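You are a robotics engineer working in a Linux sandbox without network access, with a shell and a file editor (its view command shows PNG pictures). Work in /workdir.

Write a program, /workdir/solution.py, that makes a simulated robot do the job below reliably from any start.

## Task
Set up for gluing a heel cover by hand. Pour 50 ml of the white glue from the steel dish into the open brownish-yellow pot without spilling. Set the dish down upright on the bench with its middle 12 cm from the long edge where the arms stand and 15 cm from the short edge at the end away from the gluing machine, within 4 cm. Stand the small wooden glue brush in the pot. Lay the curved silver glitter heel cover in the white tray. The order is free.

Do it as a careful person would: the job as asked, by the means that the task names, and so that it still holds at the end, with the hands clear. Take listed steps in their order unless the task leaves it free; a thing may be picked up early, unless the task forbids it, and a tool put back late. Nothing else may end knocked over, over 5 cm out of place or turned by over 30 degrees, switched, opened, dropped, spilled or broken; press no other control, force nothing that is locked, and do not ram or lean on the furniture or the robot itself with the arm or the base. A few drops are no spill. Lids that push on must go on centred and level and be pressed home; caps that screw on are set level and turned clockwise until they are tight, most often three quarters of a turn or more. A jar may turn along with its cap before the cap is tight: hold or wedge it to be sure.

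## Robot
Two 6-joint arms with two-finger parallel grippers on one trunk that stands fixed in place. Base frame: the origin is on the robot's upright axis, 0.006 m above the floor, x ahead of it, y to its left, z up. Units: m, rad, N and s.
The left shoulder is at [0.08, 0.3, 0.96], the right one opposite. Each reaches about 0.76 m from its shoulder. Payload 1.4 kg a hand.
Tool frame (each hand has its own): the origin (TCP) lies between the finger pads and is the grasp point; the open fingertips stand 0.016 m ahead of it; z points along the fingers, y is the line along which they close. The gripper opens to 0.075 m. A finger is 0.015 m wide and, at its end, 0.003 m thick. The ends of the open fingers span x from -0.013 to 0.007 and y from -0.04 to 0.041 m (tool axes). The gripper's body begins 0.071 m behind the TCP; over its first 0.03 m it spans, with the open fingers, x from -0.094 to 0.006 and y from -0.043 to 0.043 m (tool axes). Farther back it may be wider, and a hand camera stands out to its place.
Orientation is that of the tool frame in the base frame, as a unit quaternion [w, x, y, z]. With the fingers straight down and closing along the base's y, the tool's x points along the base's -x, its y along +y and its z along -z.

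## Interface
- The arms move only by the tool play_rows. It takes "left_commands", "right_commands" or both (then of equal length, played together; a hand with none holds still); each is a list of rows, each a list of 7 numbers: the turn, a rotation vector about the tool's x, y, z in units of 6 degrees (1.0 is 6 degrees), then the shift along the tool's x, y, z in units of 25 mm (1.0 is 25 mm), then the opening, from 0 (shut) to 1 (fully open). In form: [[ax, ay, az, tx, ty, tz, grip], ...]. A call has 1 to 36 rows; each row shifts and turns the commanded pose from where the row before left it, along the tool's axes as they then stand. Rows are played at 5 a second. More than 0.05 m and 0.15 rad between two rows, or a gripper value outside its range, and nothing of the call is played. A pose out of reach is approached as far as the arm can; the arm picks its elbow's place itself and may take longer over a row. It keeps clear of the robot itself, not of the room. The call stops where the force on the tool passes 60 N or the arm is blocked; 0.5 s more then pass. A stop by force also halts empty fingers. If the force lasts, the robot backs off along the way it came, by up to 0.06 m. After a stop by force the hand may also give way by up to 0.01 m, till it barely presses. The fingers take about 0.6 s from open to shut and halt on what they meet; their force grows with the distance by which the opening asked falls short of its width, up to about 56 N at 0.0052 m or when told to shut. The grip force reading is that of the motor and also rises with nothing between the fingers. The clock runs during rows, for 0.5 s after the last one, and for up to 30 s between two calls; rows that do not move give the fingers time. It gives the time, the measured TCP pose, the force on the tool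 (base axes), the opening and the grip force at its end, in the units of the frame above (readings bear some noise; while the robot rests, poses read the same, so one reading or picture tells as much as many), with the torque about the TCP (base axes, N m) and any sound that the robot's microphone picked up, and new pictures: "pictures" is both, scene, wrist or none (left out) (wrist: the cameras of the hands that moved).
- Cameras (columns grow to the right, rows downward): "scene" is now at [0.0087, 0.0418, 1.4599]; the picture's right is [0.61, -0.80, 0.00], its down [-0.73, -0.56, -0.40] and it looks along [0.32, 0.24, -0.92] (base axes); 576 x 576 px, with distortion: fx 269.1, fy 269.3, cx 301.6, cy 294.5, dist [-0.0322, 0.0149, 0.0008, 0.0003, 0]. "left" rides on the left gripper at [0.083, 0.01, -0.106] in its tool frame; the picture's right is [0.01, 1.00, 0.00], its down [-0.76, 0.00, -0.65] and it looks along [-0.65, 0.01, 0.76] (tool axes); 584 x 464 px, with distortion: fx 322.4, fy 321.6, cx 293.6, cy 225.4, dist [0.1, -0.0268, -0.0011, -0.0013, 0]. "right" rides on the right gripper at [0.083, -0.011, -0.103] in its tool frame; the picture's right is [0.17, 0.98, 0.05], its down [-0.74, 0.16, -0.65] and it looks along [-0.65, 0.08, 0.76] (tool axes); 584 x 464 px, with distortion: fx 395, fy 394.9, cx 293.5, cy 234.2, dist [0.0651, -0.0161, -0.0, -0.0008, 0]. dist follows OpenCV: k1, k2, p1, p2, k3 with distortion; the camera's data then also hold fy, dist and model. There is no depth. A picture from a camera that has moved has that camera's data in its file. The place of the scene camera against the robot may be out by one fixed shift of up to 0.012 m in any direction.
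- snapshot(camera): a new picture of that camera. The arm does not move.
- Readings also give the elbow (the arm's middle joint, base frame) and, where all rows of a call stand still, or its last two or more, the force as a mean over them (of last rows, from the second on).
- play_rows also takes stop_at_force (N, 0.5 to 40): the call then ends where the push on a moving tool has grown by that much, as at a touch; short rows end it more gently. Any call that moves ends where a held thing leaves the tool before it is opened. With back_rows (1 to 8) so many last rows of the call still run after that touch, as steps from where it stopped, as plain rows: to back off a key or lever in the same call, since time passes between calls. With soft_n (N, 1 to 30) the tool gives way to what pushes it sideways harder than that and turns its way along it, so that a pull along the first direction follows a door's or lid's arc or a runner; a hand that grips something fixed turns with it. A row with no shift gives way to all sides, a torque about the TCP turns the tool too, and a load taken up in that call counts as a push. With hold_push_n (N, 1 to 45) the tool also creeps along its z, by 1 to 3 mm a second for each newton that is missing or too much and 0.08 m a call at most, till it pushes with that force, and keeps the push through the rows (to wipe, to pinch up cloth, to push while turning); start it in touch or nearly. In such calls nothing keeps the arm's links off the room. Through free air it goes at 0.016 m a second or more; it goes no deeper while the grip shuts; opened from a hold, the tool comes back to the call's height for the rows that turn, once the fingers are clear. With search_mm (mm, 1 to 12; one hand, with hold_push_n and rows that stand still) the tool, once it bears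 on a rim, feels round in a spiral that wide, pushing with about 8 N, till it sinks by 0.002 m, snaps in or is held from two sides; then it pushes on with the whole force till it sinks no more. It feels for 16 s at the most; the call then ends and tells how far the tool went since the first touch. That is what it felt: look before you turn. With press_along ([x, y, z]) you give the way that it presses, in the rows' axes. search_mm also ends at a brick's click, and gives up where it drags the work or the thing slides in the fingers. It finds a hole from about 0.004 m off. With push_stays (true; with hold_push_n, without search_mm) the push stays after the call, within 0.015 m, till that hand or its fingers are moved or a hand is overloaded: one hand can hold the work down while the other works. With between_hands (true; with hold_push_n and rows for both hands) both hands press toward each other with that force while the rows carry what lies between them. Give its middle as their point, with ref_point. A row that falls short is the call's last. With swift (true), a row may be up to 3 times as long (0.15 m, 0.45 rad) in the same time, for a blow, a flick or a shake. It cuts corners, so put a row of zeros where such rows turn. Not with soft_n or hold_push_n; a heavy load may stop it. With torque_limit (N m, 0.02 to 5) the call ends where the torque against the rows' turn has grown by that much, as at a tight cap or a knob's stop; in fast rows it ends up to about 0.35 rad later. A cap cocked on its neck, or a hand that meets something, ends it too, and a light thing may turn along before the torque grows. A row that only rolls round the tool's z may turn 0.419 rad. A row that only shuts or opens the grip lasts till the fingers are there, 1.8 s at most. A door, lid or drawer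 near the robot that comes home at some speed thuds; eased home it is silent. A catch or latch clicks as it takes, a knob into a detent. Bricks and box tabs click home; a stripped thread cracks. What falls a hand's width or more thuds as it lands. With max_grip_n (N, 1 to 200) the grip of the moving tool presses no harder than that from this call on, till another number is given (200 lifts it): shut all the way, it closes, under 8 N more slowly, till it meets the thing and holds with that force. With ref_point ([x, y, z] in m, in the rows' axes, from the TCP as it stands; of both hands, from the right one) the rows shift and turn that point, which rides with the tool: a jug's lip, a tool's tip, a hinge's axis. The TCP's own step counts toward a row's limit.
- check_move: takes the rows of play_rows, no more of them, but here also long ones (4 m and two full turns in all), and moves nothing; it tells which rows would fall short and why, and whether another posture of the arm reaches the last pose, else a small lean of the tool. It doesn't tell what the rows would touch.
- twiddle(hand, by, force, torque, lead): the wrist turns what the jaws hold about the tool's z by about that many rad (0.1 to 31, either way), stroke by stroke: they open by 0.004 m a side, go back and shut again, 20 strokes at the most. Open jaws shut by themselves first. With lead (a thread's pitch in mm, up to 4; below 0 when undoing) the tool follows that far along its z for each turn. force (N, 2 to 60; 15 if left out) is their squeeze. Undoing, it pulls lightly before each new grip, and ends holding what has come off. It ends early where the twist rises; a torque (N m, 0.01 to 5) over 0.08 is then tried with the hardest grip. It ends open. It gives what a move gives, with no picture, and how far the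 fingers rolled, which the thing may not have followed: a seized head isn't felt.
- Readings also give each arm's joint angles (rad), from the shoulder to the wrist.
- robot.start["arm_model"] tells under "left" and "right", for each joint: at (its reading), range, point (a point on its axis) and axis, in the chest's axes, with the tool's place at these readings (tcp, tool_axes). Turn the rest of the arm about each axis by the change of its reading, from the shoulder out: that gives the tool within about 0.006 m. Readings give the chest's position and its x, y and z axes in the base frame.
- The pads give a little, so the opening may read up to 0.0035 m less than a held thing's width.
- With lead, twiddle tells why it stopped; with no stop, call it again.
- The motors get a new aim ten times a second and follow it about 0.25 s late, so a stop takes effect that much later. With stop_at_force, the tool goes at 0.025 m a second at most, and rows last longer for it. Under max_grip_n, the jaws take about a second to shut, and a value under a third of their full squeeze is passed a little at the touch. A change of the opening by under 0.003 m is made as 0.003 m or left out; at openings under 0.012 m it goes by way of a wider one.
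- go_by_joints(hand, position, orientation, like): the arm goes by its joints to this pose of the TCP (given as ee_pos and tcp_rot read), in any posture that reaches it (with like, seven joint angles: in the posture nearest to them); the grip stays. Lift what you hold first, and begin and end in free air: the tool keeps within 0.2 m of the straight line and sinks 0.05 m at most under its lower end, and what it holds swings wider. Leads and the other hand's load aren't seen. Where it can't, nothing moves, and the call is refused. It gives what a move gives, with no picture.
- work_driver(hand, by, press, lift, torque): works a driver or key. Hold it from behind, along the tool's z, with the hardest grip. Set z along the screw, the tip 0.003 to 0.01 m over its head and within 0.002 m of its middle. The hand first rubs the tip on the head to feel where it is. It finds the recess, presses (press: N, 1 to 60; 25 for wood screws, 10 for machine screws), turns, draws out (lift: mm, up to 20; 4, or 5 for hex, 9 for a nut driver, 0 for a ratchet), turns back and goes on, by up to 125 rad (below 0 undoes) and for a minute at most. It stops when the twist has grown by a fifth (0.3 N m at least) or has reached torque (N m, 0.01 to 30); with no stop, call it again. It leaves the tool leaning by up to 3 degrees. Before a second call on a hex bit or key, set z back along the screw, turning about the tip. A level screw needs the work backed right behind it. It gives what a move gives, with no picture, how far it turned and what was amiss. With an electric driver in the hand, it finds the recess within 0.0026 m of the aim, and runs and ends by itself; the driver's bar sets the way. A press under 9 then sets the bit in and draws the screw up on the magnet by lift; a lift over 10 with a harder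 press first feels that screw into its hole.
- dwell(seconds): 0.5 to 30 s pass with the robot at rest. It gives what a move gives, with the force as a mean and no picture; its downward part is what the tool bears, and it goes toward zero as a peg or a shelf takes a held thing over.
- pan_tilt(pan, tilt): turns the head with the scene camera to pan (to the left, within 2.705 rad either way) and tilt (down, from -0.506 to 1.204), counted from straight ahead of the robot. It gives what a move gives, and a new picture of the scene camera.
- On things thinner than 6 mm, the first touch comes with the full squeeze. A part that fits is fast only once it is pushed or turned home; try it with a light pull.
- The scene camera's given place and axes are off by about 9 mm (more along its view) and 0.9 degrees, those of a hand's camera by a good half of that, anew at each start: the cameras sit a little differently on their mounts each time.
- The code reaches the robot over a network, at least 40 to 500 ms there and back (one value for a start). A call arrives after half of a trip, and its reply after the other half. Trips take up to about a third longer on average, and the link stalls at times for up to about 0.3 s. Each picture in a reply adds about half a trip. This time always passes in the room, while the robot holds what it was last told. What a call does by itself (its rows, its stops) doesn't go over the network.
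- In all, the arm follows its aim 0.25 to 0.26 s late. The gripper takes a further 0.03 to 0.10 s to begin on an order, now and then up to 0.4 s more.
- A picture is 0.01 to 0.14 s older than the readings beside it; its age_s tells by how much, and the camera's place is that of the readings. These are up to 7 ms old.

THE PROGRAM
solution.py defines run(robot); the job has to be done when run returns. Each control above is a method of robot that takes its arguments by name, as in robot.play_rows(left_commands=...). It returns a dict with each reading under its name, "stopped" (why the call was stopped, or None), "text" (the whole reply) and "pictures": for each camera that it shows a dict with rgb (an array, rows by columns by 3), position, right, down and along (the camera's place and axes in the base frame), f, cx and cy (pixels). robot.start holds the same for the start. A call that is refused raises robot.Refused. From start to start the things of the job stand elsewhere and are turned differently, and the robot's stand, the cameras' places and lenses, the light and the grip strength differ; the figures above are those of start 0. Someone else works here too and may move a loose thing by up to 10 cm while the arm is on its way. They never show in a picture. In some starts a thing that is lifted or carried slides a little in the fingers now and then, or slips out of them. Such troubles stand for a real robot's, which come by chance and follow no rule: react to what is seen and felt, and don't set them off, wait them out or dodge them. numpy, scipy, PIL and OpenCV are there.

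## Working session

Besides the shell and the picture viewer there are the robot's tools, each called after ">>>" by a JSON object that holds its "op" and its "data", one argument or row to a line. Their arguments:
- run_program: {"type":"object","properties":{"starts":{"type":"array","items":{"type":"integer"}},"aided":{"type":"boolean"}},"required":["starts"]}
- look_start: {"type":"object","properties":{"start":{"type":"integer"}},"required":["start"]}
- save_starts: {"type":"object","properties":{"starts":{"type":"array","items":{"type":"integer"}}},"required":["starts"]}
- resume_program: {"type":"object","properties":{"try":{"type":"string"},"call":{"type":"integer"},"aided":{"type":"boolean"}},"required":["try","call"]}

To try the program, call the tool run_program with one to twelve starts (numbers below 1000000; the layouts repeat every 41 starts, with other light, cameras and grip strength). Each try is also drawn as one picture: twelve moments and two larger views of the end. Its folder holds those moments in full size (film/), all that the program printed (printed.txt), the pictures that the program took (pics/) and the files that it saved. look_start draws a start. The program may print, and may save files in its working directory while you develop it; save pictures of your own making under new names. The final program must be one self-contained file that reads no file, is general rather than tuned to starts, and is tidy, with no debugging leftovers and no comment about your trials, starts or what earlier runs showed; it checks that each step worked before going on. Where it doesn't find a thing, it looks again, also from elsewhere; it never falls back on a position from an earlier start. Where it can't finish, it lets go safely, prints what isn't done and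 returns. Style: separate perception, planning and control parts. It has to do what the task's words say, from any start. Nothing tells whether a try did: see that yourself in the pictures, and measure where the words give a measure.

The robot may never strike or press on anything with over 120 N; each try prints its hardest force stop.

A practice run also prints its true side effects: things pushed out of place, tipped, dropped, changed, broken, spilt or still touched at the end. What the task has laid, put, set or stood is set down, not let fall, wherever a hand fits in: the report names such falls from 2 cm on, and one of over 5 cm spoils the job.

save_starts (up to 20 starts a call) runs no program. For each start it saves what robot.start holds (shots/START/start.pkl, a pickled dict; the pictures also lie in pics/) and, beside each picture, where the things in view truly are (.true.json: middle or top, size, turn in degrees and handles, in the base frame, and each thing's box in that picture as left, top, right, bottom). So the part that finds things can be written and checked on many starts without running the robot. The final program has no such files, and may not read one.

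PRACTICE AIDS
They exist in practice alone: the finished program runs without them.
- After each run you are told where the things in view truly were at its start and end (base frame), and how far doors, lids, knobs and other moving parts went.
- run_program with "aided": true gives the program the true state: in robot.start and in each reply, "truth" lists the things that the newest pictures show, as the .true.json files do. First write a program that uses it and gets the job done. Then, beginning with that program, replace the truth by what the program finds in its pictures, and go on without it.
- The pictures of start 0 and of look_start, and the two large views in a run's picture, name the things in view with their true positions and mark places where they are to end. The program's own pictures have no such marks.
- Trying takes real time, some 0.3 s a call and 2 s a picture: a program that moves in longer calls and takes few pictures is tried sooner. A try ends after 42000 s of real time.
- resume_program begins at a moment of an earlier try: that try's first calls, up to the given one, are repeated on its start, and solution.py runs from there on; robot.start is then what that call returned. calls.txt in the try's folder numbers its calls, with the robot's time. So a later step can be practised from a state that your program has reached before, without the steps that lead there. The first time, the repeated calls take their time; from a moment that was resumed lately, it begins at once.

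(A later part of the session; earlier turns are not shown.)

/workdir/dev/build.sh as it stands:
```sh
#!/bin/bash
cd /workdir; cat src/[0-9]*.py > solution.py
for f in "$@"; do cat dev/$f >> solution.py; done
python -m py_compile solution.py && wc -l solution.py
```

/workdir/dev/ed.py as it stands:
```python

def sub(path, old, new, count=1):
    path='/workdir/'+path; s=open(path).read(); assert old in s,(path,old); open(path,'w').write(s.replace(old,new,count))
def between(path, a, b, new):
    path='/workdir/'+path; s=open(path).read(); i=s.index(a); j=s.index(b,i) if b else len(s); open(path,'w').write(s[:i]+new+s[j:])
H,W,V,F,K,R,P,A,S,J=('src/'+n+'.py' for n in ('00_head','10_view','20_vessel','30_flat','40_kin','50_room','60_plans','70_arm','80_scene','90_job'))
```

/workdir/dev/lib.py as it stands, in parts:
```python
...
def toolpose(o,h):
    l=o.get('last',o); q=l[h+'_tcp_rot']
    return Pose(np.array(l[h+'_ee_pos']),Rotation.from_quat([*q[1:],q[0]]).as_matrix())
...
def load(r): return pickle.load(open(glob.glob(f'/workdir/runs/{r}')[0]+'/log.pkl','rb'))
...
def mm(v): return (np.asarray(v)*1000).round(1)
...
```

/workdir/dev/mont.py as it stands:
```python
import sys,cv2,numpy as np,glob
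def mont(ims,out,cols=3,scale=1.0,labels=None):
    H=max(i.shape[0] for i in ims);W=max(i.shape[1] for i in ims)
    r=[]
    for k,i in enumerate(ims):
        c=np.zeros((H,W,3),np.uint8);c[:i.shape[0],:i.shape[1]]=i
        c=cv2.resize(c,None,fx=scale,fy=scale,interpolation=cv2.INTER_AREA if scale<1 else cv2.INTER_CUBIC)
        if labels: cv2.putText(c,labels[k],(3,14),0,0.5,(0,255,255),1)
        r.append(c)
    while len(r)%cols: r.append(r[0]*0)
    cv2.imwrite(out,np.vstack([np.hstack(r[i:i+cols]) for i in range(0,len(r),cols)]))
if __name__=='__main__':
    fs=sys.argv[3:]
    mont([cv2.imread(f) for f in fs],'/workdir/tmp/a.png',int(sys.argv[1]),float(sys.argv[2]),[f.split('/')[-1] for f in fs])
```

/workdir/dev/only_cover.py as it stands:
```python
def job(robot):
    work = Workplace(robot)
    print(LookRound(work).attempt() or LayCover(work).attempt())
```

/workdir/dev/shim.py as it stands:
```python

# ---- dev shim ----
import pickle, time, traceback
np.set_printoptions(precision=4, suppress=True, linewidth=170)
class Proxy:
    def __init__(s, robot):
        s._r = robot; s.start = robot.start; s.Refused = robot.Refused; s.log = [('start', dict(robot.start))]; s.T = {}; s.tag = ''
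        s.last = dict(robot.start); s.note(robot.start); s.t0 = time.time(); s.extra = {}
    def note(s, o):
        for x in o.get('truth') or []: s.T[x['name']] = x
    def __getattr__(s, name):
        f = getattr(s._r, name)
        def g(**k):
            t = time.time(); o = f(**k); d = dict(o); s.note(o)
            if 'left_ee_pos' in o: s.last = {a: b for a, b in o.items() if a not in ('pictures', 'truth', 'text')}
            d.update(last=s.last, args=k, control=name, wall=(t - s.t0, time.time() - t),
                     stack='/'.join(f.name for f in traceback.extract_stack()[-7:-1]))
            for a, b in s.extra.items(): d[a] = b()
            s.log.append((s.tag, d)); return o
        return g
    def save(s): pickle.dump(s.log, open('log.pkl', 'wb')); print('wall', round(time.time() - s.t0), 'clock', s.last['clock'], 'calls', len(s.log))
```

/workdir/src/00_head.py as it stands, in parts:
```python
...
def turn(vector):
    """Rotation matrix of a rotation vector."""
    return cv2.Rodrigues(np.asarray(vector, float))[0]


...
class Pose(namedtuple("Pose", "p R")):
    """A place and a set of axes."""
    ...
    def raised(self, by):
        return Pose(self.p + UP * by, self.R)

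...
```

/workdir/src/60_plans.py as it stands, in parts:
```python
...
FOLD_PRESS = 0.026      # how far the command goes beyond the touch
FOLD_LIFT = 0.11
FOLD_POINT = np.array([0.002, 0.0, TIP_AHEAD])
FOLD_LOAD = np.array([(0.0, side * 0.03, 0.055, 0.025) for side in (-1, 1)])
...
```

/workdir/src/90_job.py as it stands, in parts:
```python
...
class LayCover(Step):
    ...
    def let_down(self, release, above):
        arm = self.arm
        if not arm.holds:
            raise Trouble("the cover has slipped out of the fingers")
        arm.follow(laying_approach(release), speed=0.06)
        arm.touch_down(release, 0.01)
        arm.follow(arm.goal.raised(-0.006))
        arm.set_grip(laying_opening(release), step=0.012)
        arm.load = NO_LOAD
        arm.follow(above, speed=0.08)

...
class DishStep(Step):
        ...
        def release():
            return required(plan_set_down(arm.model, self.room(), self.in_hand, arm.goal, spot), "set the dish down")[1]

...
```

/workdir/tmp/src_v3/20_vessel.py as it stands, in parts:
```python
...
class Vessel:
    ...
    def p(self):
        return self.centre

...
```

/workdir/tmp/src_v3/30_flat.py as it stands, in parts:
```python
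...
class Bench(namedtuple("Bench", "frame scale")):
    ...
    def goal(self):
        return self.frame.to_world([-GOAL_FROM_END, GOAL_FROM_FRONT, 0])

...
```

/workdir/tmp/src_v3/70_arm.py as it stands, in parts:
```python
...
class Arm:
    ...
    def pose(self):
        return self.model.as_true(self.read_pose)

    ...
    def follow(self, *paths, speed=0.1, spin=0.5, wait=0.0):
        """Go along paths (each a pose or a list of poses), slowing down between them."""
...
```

View /workdir/tmp/a.png

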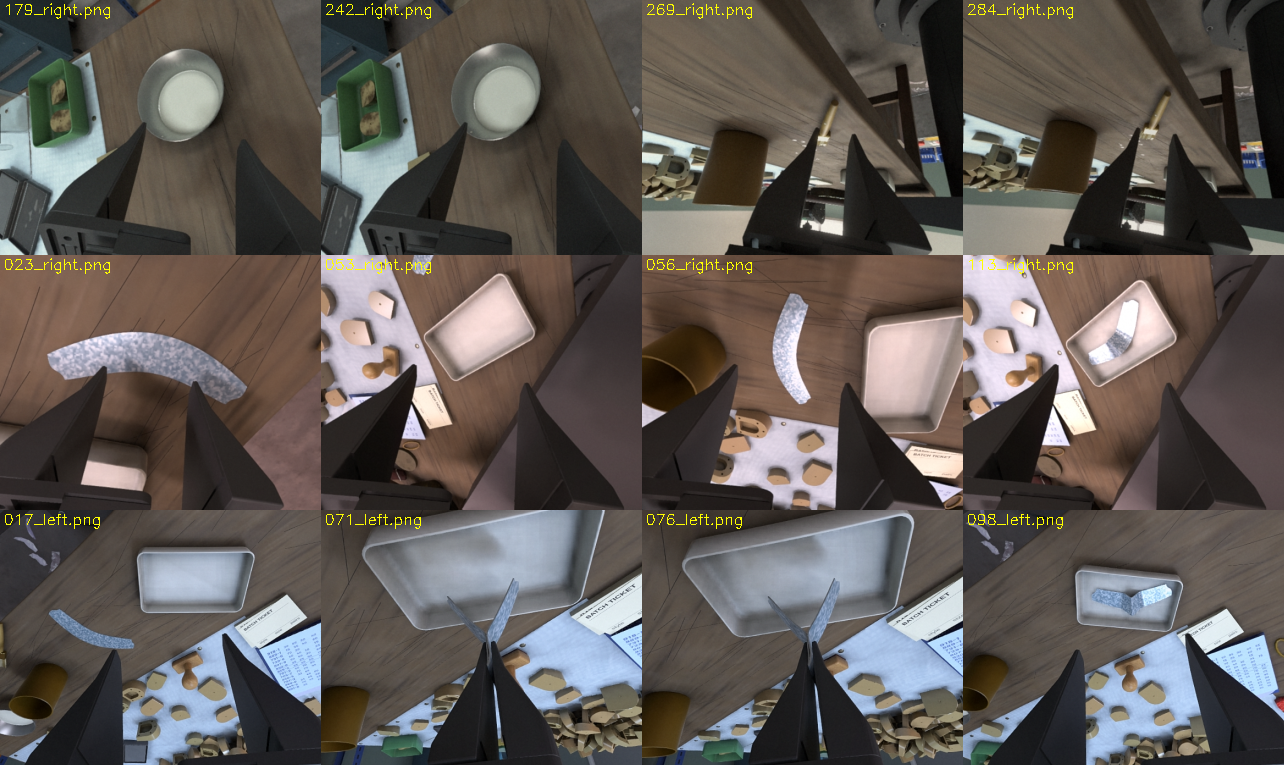

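```bash
cd /workdir; sed -n 56,86p runs/046_start9417/calls.txt | sed 's/ s play_rows//' | tr '\n' ';'; cat > solution.py <<'E'
def run(robot):
    s = robot.start
    print(s["left_ee_pos"], s["left_ft_force"], s["left_grip_width"])
E
```

```text
56 109.7 s snapshot;57 111.6;58 113.0;59 114.3;60 114.8 s snapshot;61 117.0;62 119.0;63 120.4;64 122.2;65 123.9;66 125.5;67 127.2;68 128.5;69 129.9;70 131.3;71 137.2;72 138.4;73 139.8;74 141.1;75 142.3;76 145.1;77 146.9;78 147.4 s snapshot;79 150.1;80 153.1;81 153.6 s snapshot;82 156.7;83 157.2 s snapshot;84 161.2;85 166.1;86 166.6 s snapshot;
```

>>> {"op": "resume_program", "data": {
  "try": "046_start9417",
  "call": 69
}}

```text
start 9417: the program ran to its end; ended at 130 s after 0 calls; force stops 0; side effects: cover silver is still touched; picture: runs/047_start9417/film.png
truly, at the start (base frame, m): steel glue dish middle [0.419, -0.294, 0.738], turned 2.0 degrees; yellow glue pot middle [0.377, -0.148, 0.76], turned 111.0 degrees; bench back strip top [0.334, 0.156, 0.718], turned 97.0 degrees; glue brush middle [0.273, -0.156, 0.723], turned -55.0 degrees; long glitter heel cover middle [0.343, 0.001, 0.719], its own corners [[0.382, -0.002, 0.719], [0.392, 0.052, 0.719], [0.272, -0.011, 0.719], [0.323, -0.033, 0.719]], 100% lying open; white work tray middle [0.343, 0.21, 0.733], turned 58.0 degrees; batch card middle [0.495, 0.293, 0.727], turned 106.0 degrees; glued block of batch cards middle [0.492, 0.287, 0.723], turned 99.0 degrees; medium shoe heel middle [0.544, -0.302, 0.729], turned 37.0 degrees; rubber stamp middle [0.498, 0.118, 0.758], turned 92.0 degrees; small shoe heel middle [0.579, -0.228, 0.728], turned -71.0 degrees; medium shoe heel middle [0.534, -0.085, 0.725], turned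 119.0 degrees; small shoe heel middle [0.584, -0.151, 0.728], turned -123.0 degrees; large shoe heel middle [0.511, -0.029, 0.726], turned 100.0 degrees; tally sheet middle [0.624, 0.32, 0.732], its own corners [[0.714, 0.263, 0.731], [0.708, 0.387, 0.731], [0.534, 0.378, 0.732], [0.54, 0.254, 0.731]], 100% lying open; wooden mallet middle [0.604, 0.554, 0.77], turned 158.0 degrees
truly, at the end (base frame, m): steel glue dish middle [0.419, -0.294, 0.738], turned 2.0 degrees; yellow glue pot middle [0.377, -0.148, 0.76], turned 111.0 degrees; bench back strip top [0.334, 0.156, 0.718], turned 97.0 degrees; glue brush middle [0.273, -0.156, 0.723], turned -55.0 degrees; long glitter heel cover middle [0.373, 0.2, 0.728], its own corners [[0.391, 0.198, 0.723], [0.381, 0.252, 0.723], [0.337, 0.164, 0.723], [0.388, 0.186, 0.723]], 78% lying open; white work tray middle [0.37, 0.2, 0.733], turned 58.0 degrees; glued block of batch cards middle [0.492, 0.287, 0.723], turned 99.0 degrees; rubber stamp middle [0.498, 0.118, 0.758], turned 92.0 degrees; batch card middle [0.495, 0.293, 0.727], turned 106.0 degrees; small shoe heel middle [0.51, 0.032, 0.728], turned -59.0 degrees; large shoe heel middle [0.604, 0.128, 0.731], turned 21.0 degrees; large shoe heel middle [0.511, -0.029, 0.726], turned 100.0 degrees; tally sheet middle [0.624, 0.32, 0.732], its own corners [[0.714, 0.263, 0.731], [0.708, 0.387, 0.731], [0.534, 0.378, 0.732], [0.54, 0.254, 0.731]], 100% lying open; tally book middle [0.64, 0.321, 0.726], turned 93.0 degrees; medium shoe heel middle [0.58, -0.028, 0.729], turned -78.0 degrees; yellow pull ring middle [0.598, 0.413, 0.721], turned 105.0 degrees
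[0.3705, 0.1963, 0.7442] [-2.3, -0.1, 6.7] 0.0104
```

```bash
cd /workdir; dev/build.sh shim.py trace.py only_cover.py; cat > dev/t_drag.py <<'E'
from lib import *
for d in sorted(glob.glob('/workdir/runs/'+sys.argv[1])):
    L=pickle.load(open(d+'/log.pkl','rb')); h=[i for i,(t,o) in enumerate(L) if i and t=='LayCover' and 'look_closely' in o['stack'] and 'pose' in o][-1]; side=L[h][1]['args']['camera']
    tr=lambda o:next((np.array(x['centre']) for x in o.get('truth') or [] if x['name']=='white work tray'),np.full(3,np.nan))
    aim=toolpose(L[0][1],side); T0=toolpose(L[h][1],side); t0=tr(L[h][1]); print(d[-12:],side,'y',T0.R[:,1].round(2),'z',T0.R[:,2].round(2))
    for i,(t,o) in enumerate(L):
        if not i: continue
        for r in o['args'].get(side+'_commands',[]): aim=aim@Pose(np.array(r[3:6])*.025,turn(np.array(r[:3])*radians(6)))
        if o['control']=='go_by_joints' and o['args']['hand']==side: aim=toolpose(L[i-1][1],side)
        if i>=h and t=='LayCover' and 'travel' not in o['stack'] and 'inspect' not in o['stack']:
            T=toolpose(o,side); l=o['last']; print(' ',i,o['stack'][:8],'aim',mm(aim.p-T0.p).round(),'at',mm(T.p-T0.p).round(),'Fz',l[side+'_ft_force'][2],'M',round(T.R[:,0]@l[side+'_moment'],2),'g',mm(l[side+'_grip_width']),'tray',mm(tr(o)-t0)[:2])
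E
```

```text
2490 solution.py
```

>>> {"op": "run_program", "data": {
  "starts": [9417],
  "aided": true
}}

```text
start 9417: the program ran to its end; ended at 136 s after 78 calls; force stops 0; side effects: none; picture: runs/048_start9417/film.png
truly, at the start (base frame, m): steel glue dish middle [0.419, -0.294, 0.738], turned 2.0 degrees; yellow glue pot middle [0.377, -0.148, 0.76], turned 111.0 degrees; bench back strip top [0.334, 0.156, 0.718], turned 97.0 degrees; glue brush middle [0.273, -0.156, 0.723], turned -55.0 degrees; long glitter heel cover middle [0.343, 0.001, 0.719], its own corners [[0.382, -0.002, 0.719], [0.392, 0.052, 0.719], [0.272, -0.011, 0.719], [0.323, -0.033, 0.719]], 100% lying open; white work tray middle [0.343, 0.21, 0.733], turned 58.0 degrees; batch card middle [0.495, 0.293, 0.727], turned 106.0 degrees; glued block of batch cards middle [0.492, 0.287, 0.723], turned 99.0 degrees; medium shoe heel middle [0.544, -0.302, 0.729], turned 37.0 degrees; rubber stamp middle [0.498, 0.118, 0.758], turned 92.0 degrees; small shoe heel middle [0.579, -0.228, 0.728], turned -71.0 degrees; medium shoe heel middle [0.534, -0.085, 0.725], turned 119.0 degrees; small shoe heel middle [0.584, -0.151, 0.728], turned -123.0 degrees; large shoe heel middle [0.511, -0.029, 0.726], turned 100.0 degrees; tally sheet middle [0.624, 0.32, 0.732], its own corners [[0.714, 0.263, 0.731], [0.708, 0.387, 0.731], [0.534, 0.378, 0.732], [0.54, 0.254, 0.731]], 100% lying open; wooden mallet middle [0.604, 0.554, 0.77], turned 158.0 degrees
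truly, at the end (base frame, m): steel glue dish middle [0.419, -0.294, 0.738], turned 2.0 degrees; yellow glue pot middle [0.377, -0.148, 0.76], turned 111.0 degrees; bench back strip top [0.334, 0.156, 0.718], turned 97.0 degrees; glue brush middle [0.273, -0.156, 0.723], turned -55.0 degrees; long glitter heel cover middle [0.36, 0.189, 0.727], its own corners [[0.386, 0.197, 0.723], [0.368, 0.25, 0.723], [0.316, 0.146, 0.723], [0.369, 0.162, 0.723]], 96% lying open; white work tray middle [0.354, 0.182, 0.733], turned 58.0 degrees; rubber stamp middle [0.498, 0.118, 0.758], turned 92.0 degrees; glued block of batch cards middle [0.492, 0.287, 0.723], turned 99.0 degrees; batch card middle [0.495, 0.293, 0.727], turned 106.0 degrees; small shoe heel middle [0.51, 0.032, 0.728], turned -59.0 degrees; large shoe heel middle [0.604, 0.128, 0.731], turned 21.0 degrees; large shoe heel middle [0.511, -0.029, 0.726], turned 100.0 degrees; tally sheet middle [0.624, 0.32, 0.732], its own corners [[0.714, 0.263, 0.731], [0.708, 0.387, 0.731], [0.534, 0.378, 0.732], [0.54, 0.254, 0.731]], 100% lying open; tally book middle [0.64, 0.321, 0.726], turned 93.0 degrees; yellow pull ring middle [0.598, 0.413, 0.721], turned 105.0 degrees; medium shoe heel middle [0.58, -0.028, 0.729], turned -78.0 degrees
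[  7   19.7] scale 0.9755 true 0.9705 head [ 2.8 -6.2 -3. ] cam [] goal [ 0.3868 -0.3684  0.7179]
None
wall 226 clock 134.8 calls 79
```

```bash
cd /workdir/dev; OMP_NUM_THREADS=1 python t_drag.py '048*'
```

```text
48_start9417 left y [ 0.51  0.86 -0.01] z [ 0.32 -0.2  -0.92]
  60 look_clo aim [ 1. -1.  4.] at [0. 0. 0.] Fz -2.3 M -0.03 g 2.3 tray [0. 0.]
  61 let_down aim [  2.  -1. -23.] at [  4.  -1. -19.] Fz 2.7 M 0.02 g 2.3 tray [0. 0.]
  62 touch_do aim [  2.  -1. -57.] at [  5.  -1. -53.] Fz 1.6 M 0.03 g 2.3 tray [0. 0.]
  63 settle/g aim [ -2.  -1. -63.] at [  1.  -0. -58.] Fz 2.6 M 0.04 g 2.3 tray [0. 0.]
  64 touch_do aim [ -2.  -1. -72.] at [  0.  -1. -69.] Fz 2.1 M 0.01 g 2.3 tray [0. 0.]
  65 touch_do aim [ -2.  -1. -83.] at [  2.  -2. -79.] Fz 4.0 M -0.01 g 2.3 tray [2. 0.]
  66 touch_do aim [ -2.  -1. -93.] at [ 17.  -6. -80.] Fz 9.6 M 0.01 g 2.3 tray [16. -5.]
  67 touch_do aim [ 17.  -6. -84.] at [ 21.  -7. -79.] Fz 2.9 M -0.0 g 2.3 tray [20. -6.]
  68 let_down aim [ 17.  -6. -90.] at [ 27. -10. -80.] Fz 7.7 M 0.02 g 2.3 tray [27. -8.]
  69 let_down aim [ 17.  -6. -90.] at [ 28.  -9. -80.] Fz 6.3 M -0.03 g 10.3 tray [ 26. -11.]
  70 let_down aim [ 17.  -6. -90.] at [ 30. -10. -79.] Fz 6.7 M 0.02 g 21.2 tray [ 25. -15.]
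  71 let_down aim [ 17.  -6. -90.] at [ 30. -10. -79.] Fz 6.8 M 0.05 g 32.2 tray [ 23. -18.]
  72 let_down aim [ 17.  -6. -90.] at [ 31. -11. -79.] Fz 6.3 M 0.08 g 43.2 tray [ 22. -22.]
  73 let_down aim [ 17.  -6. -90.] at [ 31. -11. -79.] Fz 6.8 M 0.08 g 53.3 tray [ 20. -26.]
  74 let_down aim [ 17.  -6. -90.] at [ 31. -12. -79.] Fz 5.8 M 0.11 g 64.3 tray [ 18. -30.]
  75 let_down aim [ 17.  -6. -90.] at [ 31. -12. -79.] Fz 6.8 M 0.12 g 64.3 tray [ 18. -30.]
  76 let_down aim [ 3. -7. 34.] at [ 0. -6. 30.] Fz -2.7 M 0.04 g 64.3 tray [ 11. -28.]
```

```bash
cd /workdir/dev; python - <<'E'
from ed import *
sub(J,"        arm.follow(arm.goal.raised(-0.006))\n","""        # A hand that presses slides outward, and a light tray goes along: this draws both back.
        arm.follow(release.raised(arm.pose.p[2] - release.p[2] - SPREAD_PRESS), speed=0.04)
""")
sub(P,"FOLD_LIFT = 0.11\n","SPREAD_PRESS = 0.005    # likewise, while the opening fingers undo the fold\nFOLD_LIFT = 0.11\n")
E
./build.sh shim.py trace.py only_cover.py
```

```text
2492 solution.py
```

>>> {"op": "run_program", "data": {
  "starts": [9417],
  "aided": true
}}

```text
start 9417: the program ran to its end; ended at 156 s after 86 calls; force stops 0; side effects: none; picture: runs/049_start9417/film.png
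truly, at the start (base frame, m): steel glue dish middle [0.419, -0.294, 0.738], turned 2.0 degrees; yellow glue pot middle [0.377, -0.148, 0.76], turned 111.0 degrees; bench back strip top [0.334, 0.156, 0.718], turned 97.0 degrees; glue brush middle [0.273, -0.156, 0.723], turned -55.0 degrees; long glitter heel cover middle [0.343, 0.001, 0.719], its own corners [[0.382, -0.002, 0.719], [0.392, 0.052, 0.719], [0.272, -0.011, 0.719], [0.323, -0.033, 0.719]], 100% lying open; white work tray middle [0.343, 0.21, 0.733], turned 58.0 degrees; batch card middle [0.495, 0.293, 0.727], turned 106.0 degrees; glued block of batch cards middle [0.492, 0.287, 0.723], turned 99.0 degrees; medium shoe heel middle [0.544, -0.302, 0.729], turned 37.0 degrees; rubber stamp middle [0.498, 0.118, 0.758], turned 92.0 degrees; small shoe heel middle [0.579, -0.228, 0.728], turned -71.0 degrees; medium shoe heel middle [0.534, -0.085, 0.725], turned 119.0 degrees; small shoe heel middle [0.584, -0.151, 0.728], turned -123.0 degrees; large shoe heel middle [0.511, -0.029, 0.726], turned 100.0 degrees; tally sheet middle [0.624, 0.32, 0.732], its own corners [[0.714, 0.263, 0.731], [0.708, 0.387, 0.731], [0.534, 0.378, 0.732], [0.54, 0.254, 0.731]], 100% lying open; wooden mallet middle [0.604, 0.554, 0.77], turned 158.0 degrees
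truly, at the end (base frame, m): yellow glue pot middle [0.377, -0.148, 0.76], turned 111.0 degrees; bench back strip top [0.334, 0.156, 0.718], turned 97.0 degrees; glue brush middle [0.273, -0.156, 0.723], turned -55.0 degrees; long glitter heel cover middle [0.336, 0.212, 0.727], its own corners [[0.366, 0.223, 0.725], [0.335, 0.269, 0.723], [0.29, 0.177, 0.724], [0.345, 0.183, 0.723]], 99% lying open; white work tray middle [0.338, 0.2, 0.733], turned 59.0 degrees; rubber stamp middle [0.498, 0.118, 0.758], turned 92.0 degrees; small shoe heel middle [0.51, 0.032, 0.728], turned -59.0 degrees; glued block of batch cards middle [0.492, 0.287, 0.723], turned 99.0 degrees; batch card middle [0.495, 0.293, 0.727], turned 106.0 degrees; large shoe heel middle [0.511, -0.029, 0.726], turned 100.0 degrees; wooden mallet middle [0.604, 0.554, 0.77], turned 158.0 degrees; large shoe heel middle [0.604, 0.128, 0.731], turned 21.0 degrees; medium shoe heel middle [0.58, -0.028, 0.729], turned -78.0 degrees; medium shoe heel middle [0.534, -0.085, 0.725], turned 119.0 degrees; yellow pull ring middle [0.598, 0.413, 0.721], turned 105.0 degrees; tangle of rubber bands middle [0.566, 0.58, 0.737], turned 112.0 degrees
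[  7   19.7] scale 0.9756 true 0.9705 head [ 9.2 -9.9 -4.7] cam [[-5.5, -3.3, -0.1]] goal [ 0.3925 -0.3709  0.7179]
None
wall 360 clock 155.6 calls 87
```

```bash
cd /workdir/dev; OMP_NUM_THREADS=1 python t_drag.py '049*' | tail -12; ./build.sh; awk 'length>120' ../solution.py
```

```text
  73 touch_do aim [  7.   7. -82.] at [  7.  12. -70.] Fz 1.0 M -0.06 g 2.5 tray [0. 0.]
  74 touch_do aim [  7.   7. -87.] at [  8.  13. -72.] Fz 4.0 M -0.06 g 2.5 tray [1. 2.]
  75 touch_do aim [  7.   7. -92.] at [  9.  15. -72.] Fz 2.7 M -0.15 g 2.5 tray [2. 5.]
  76 touch_do aim [  9.  15. -76.] at [ 14.  18. -68.] Fz 2.4 M 0.05 g 2.5 tray [2. 5.]
  77 let_down aim [  6.   8. -73.] at [  8.  12. -71.] Fz -0.6 M -0.1 g 2.5 tray [1. 0.]
  78 let_down aim [  6.   8. -73.] at [  8.  11. -72.] Fz 1.0 M -0.09 g 8.8 tray [0. 0.]
  79 let_down aim [  6.   8. -73.] at [  9.  12. -70.] Fz 0.6 M -0.08 g 20.0 tray [-1. -3.]
  80 let_down aim [  6.   8. -73.] at [  8.  11. -69.] Fz 0.4 M -0.05 g 28.8 tray [-2. -5.]
  81 let_down aim [  6.   8. -73.] at [  9.  12. -67.] Fz -0.1 M -0.07 g 38.9 tray [-3. -8.]
  82 let_down aim [  6.   8. -73.] at [ 10.  13. -66.] Fz 0.6 M -0.01 g 48.8 tray [ -5. -10.]
  83 let_down aim [  6.   8. -73.] at [ 10.  13. -66.] Fz -0.1 M 0.01 g 48.8 tray [ -5. -10.]
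  84 let_down aim [ 15. -12.  29.] at [ 13. -12.  18.] Fz -2.9 M 0.06 g 48.8 tray [ -5. -10.]
2397 solution.py
```

```bash
cd /workdir && wc -l solution.py && diff solution.py tmp/final_v4.py; grep -n "open(\|pickle\|truth\|imwrite\|\.save(" solution.py | head; ls
```

```text
2397 solution.py
1202d1201
< SPREAD_PRESS = 0.005    # likewise, while the opening fingers undo the fold
2091,2092c2090
<         # A hand that presses slides outward, and a light tray goes along: this draws both back.
<         arm.follow(release.raised(arm.pose.p[2] - release.p[2] - SPREAD_PRESS), speed=0.04)
---
>         arm.follow(arm.goal.raised(-0.006))
__pycache__
dev
pics
runs
shots
solution.py
src
start0
tmp
```

```bash
cd /workdir && ls runs | tail -5 && python -c "import ast,sys; ast.parse(open('solution.py').read()); print('ok')" && md5sum solution.py && python -c "
for n in [10007,10133,10259,10385,10511,10637,10763,10889,11015,11141,11267,11393]: print(n, n%41)"; ls runs/046* | head -20
```

```text
046_start9795
046_start9921
047_start9417
048_start9417
049_start9417
ok
7242ada553b1258dd8f11589d7cf4130  solution.py
10007 3
10133 6
10259 9
10385 12
10511 15
10637 18
10763 21
10889 24
11015 27
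11141 30
11267 33
11393 36
runs/046_start8531:
calls.txt
film
film.png
pics
printed.txt
solution.py

runs/046_start8656:
calls.txt
film
film.png
pics
printed.txt
solution.py

runs/046_start8783:
calls.txt
film
film.png
```

```bash
cd /workdir && for d in runs/046_*; do n=${d##*start}; echo -n "$n:$((n%41)) "; done; echo; for d in runs/039_*; do n=${d##*start}; echo -n "$n:$((n%41)) "; done; echo; ls runs | sed 's/.*start//' | sort -n | tail -3
```

```text
8531:3 8656:5 8783:9 8910:13 9037:17 9163:20 9290:24 9417:28 9541:29 9667:32 9795:37 9921:40 
6177:27 6383:28 6590:30 6796:31 7002:32 7208:33 7415:35 7621:36 7828:38 8034:39 8240:40 8442:37 
9667
9795
9921
```

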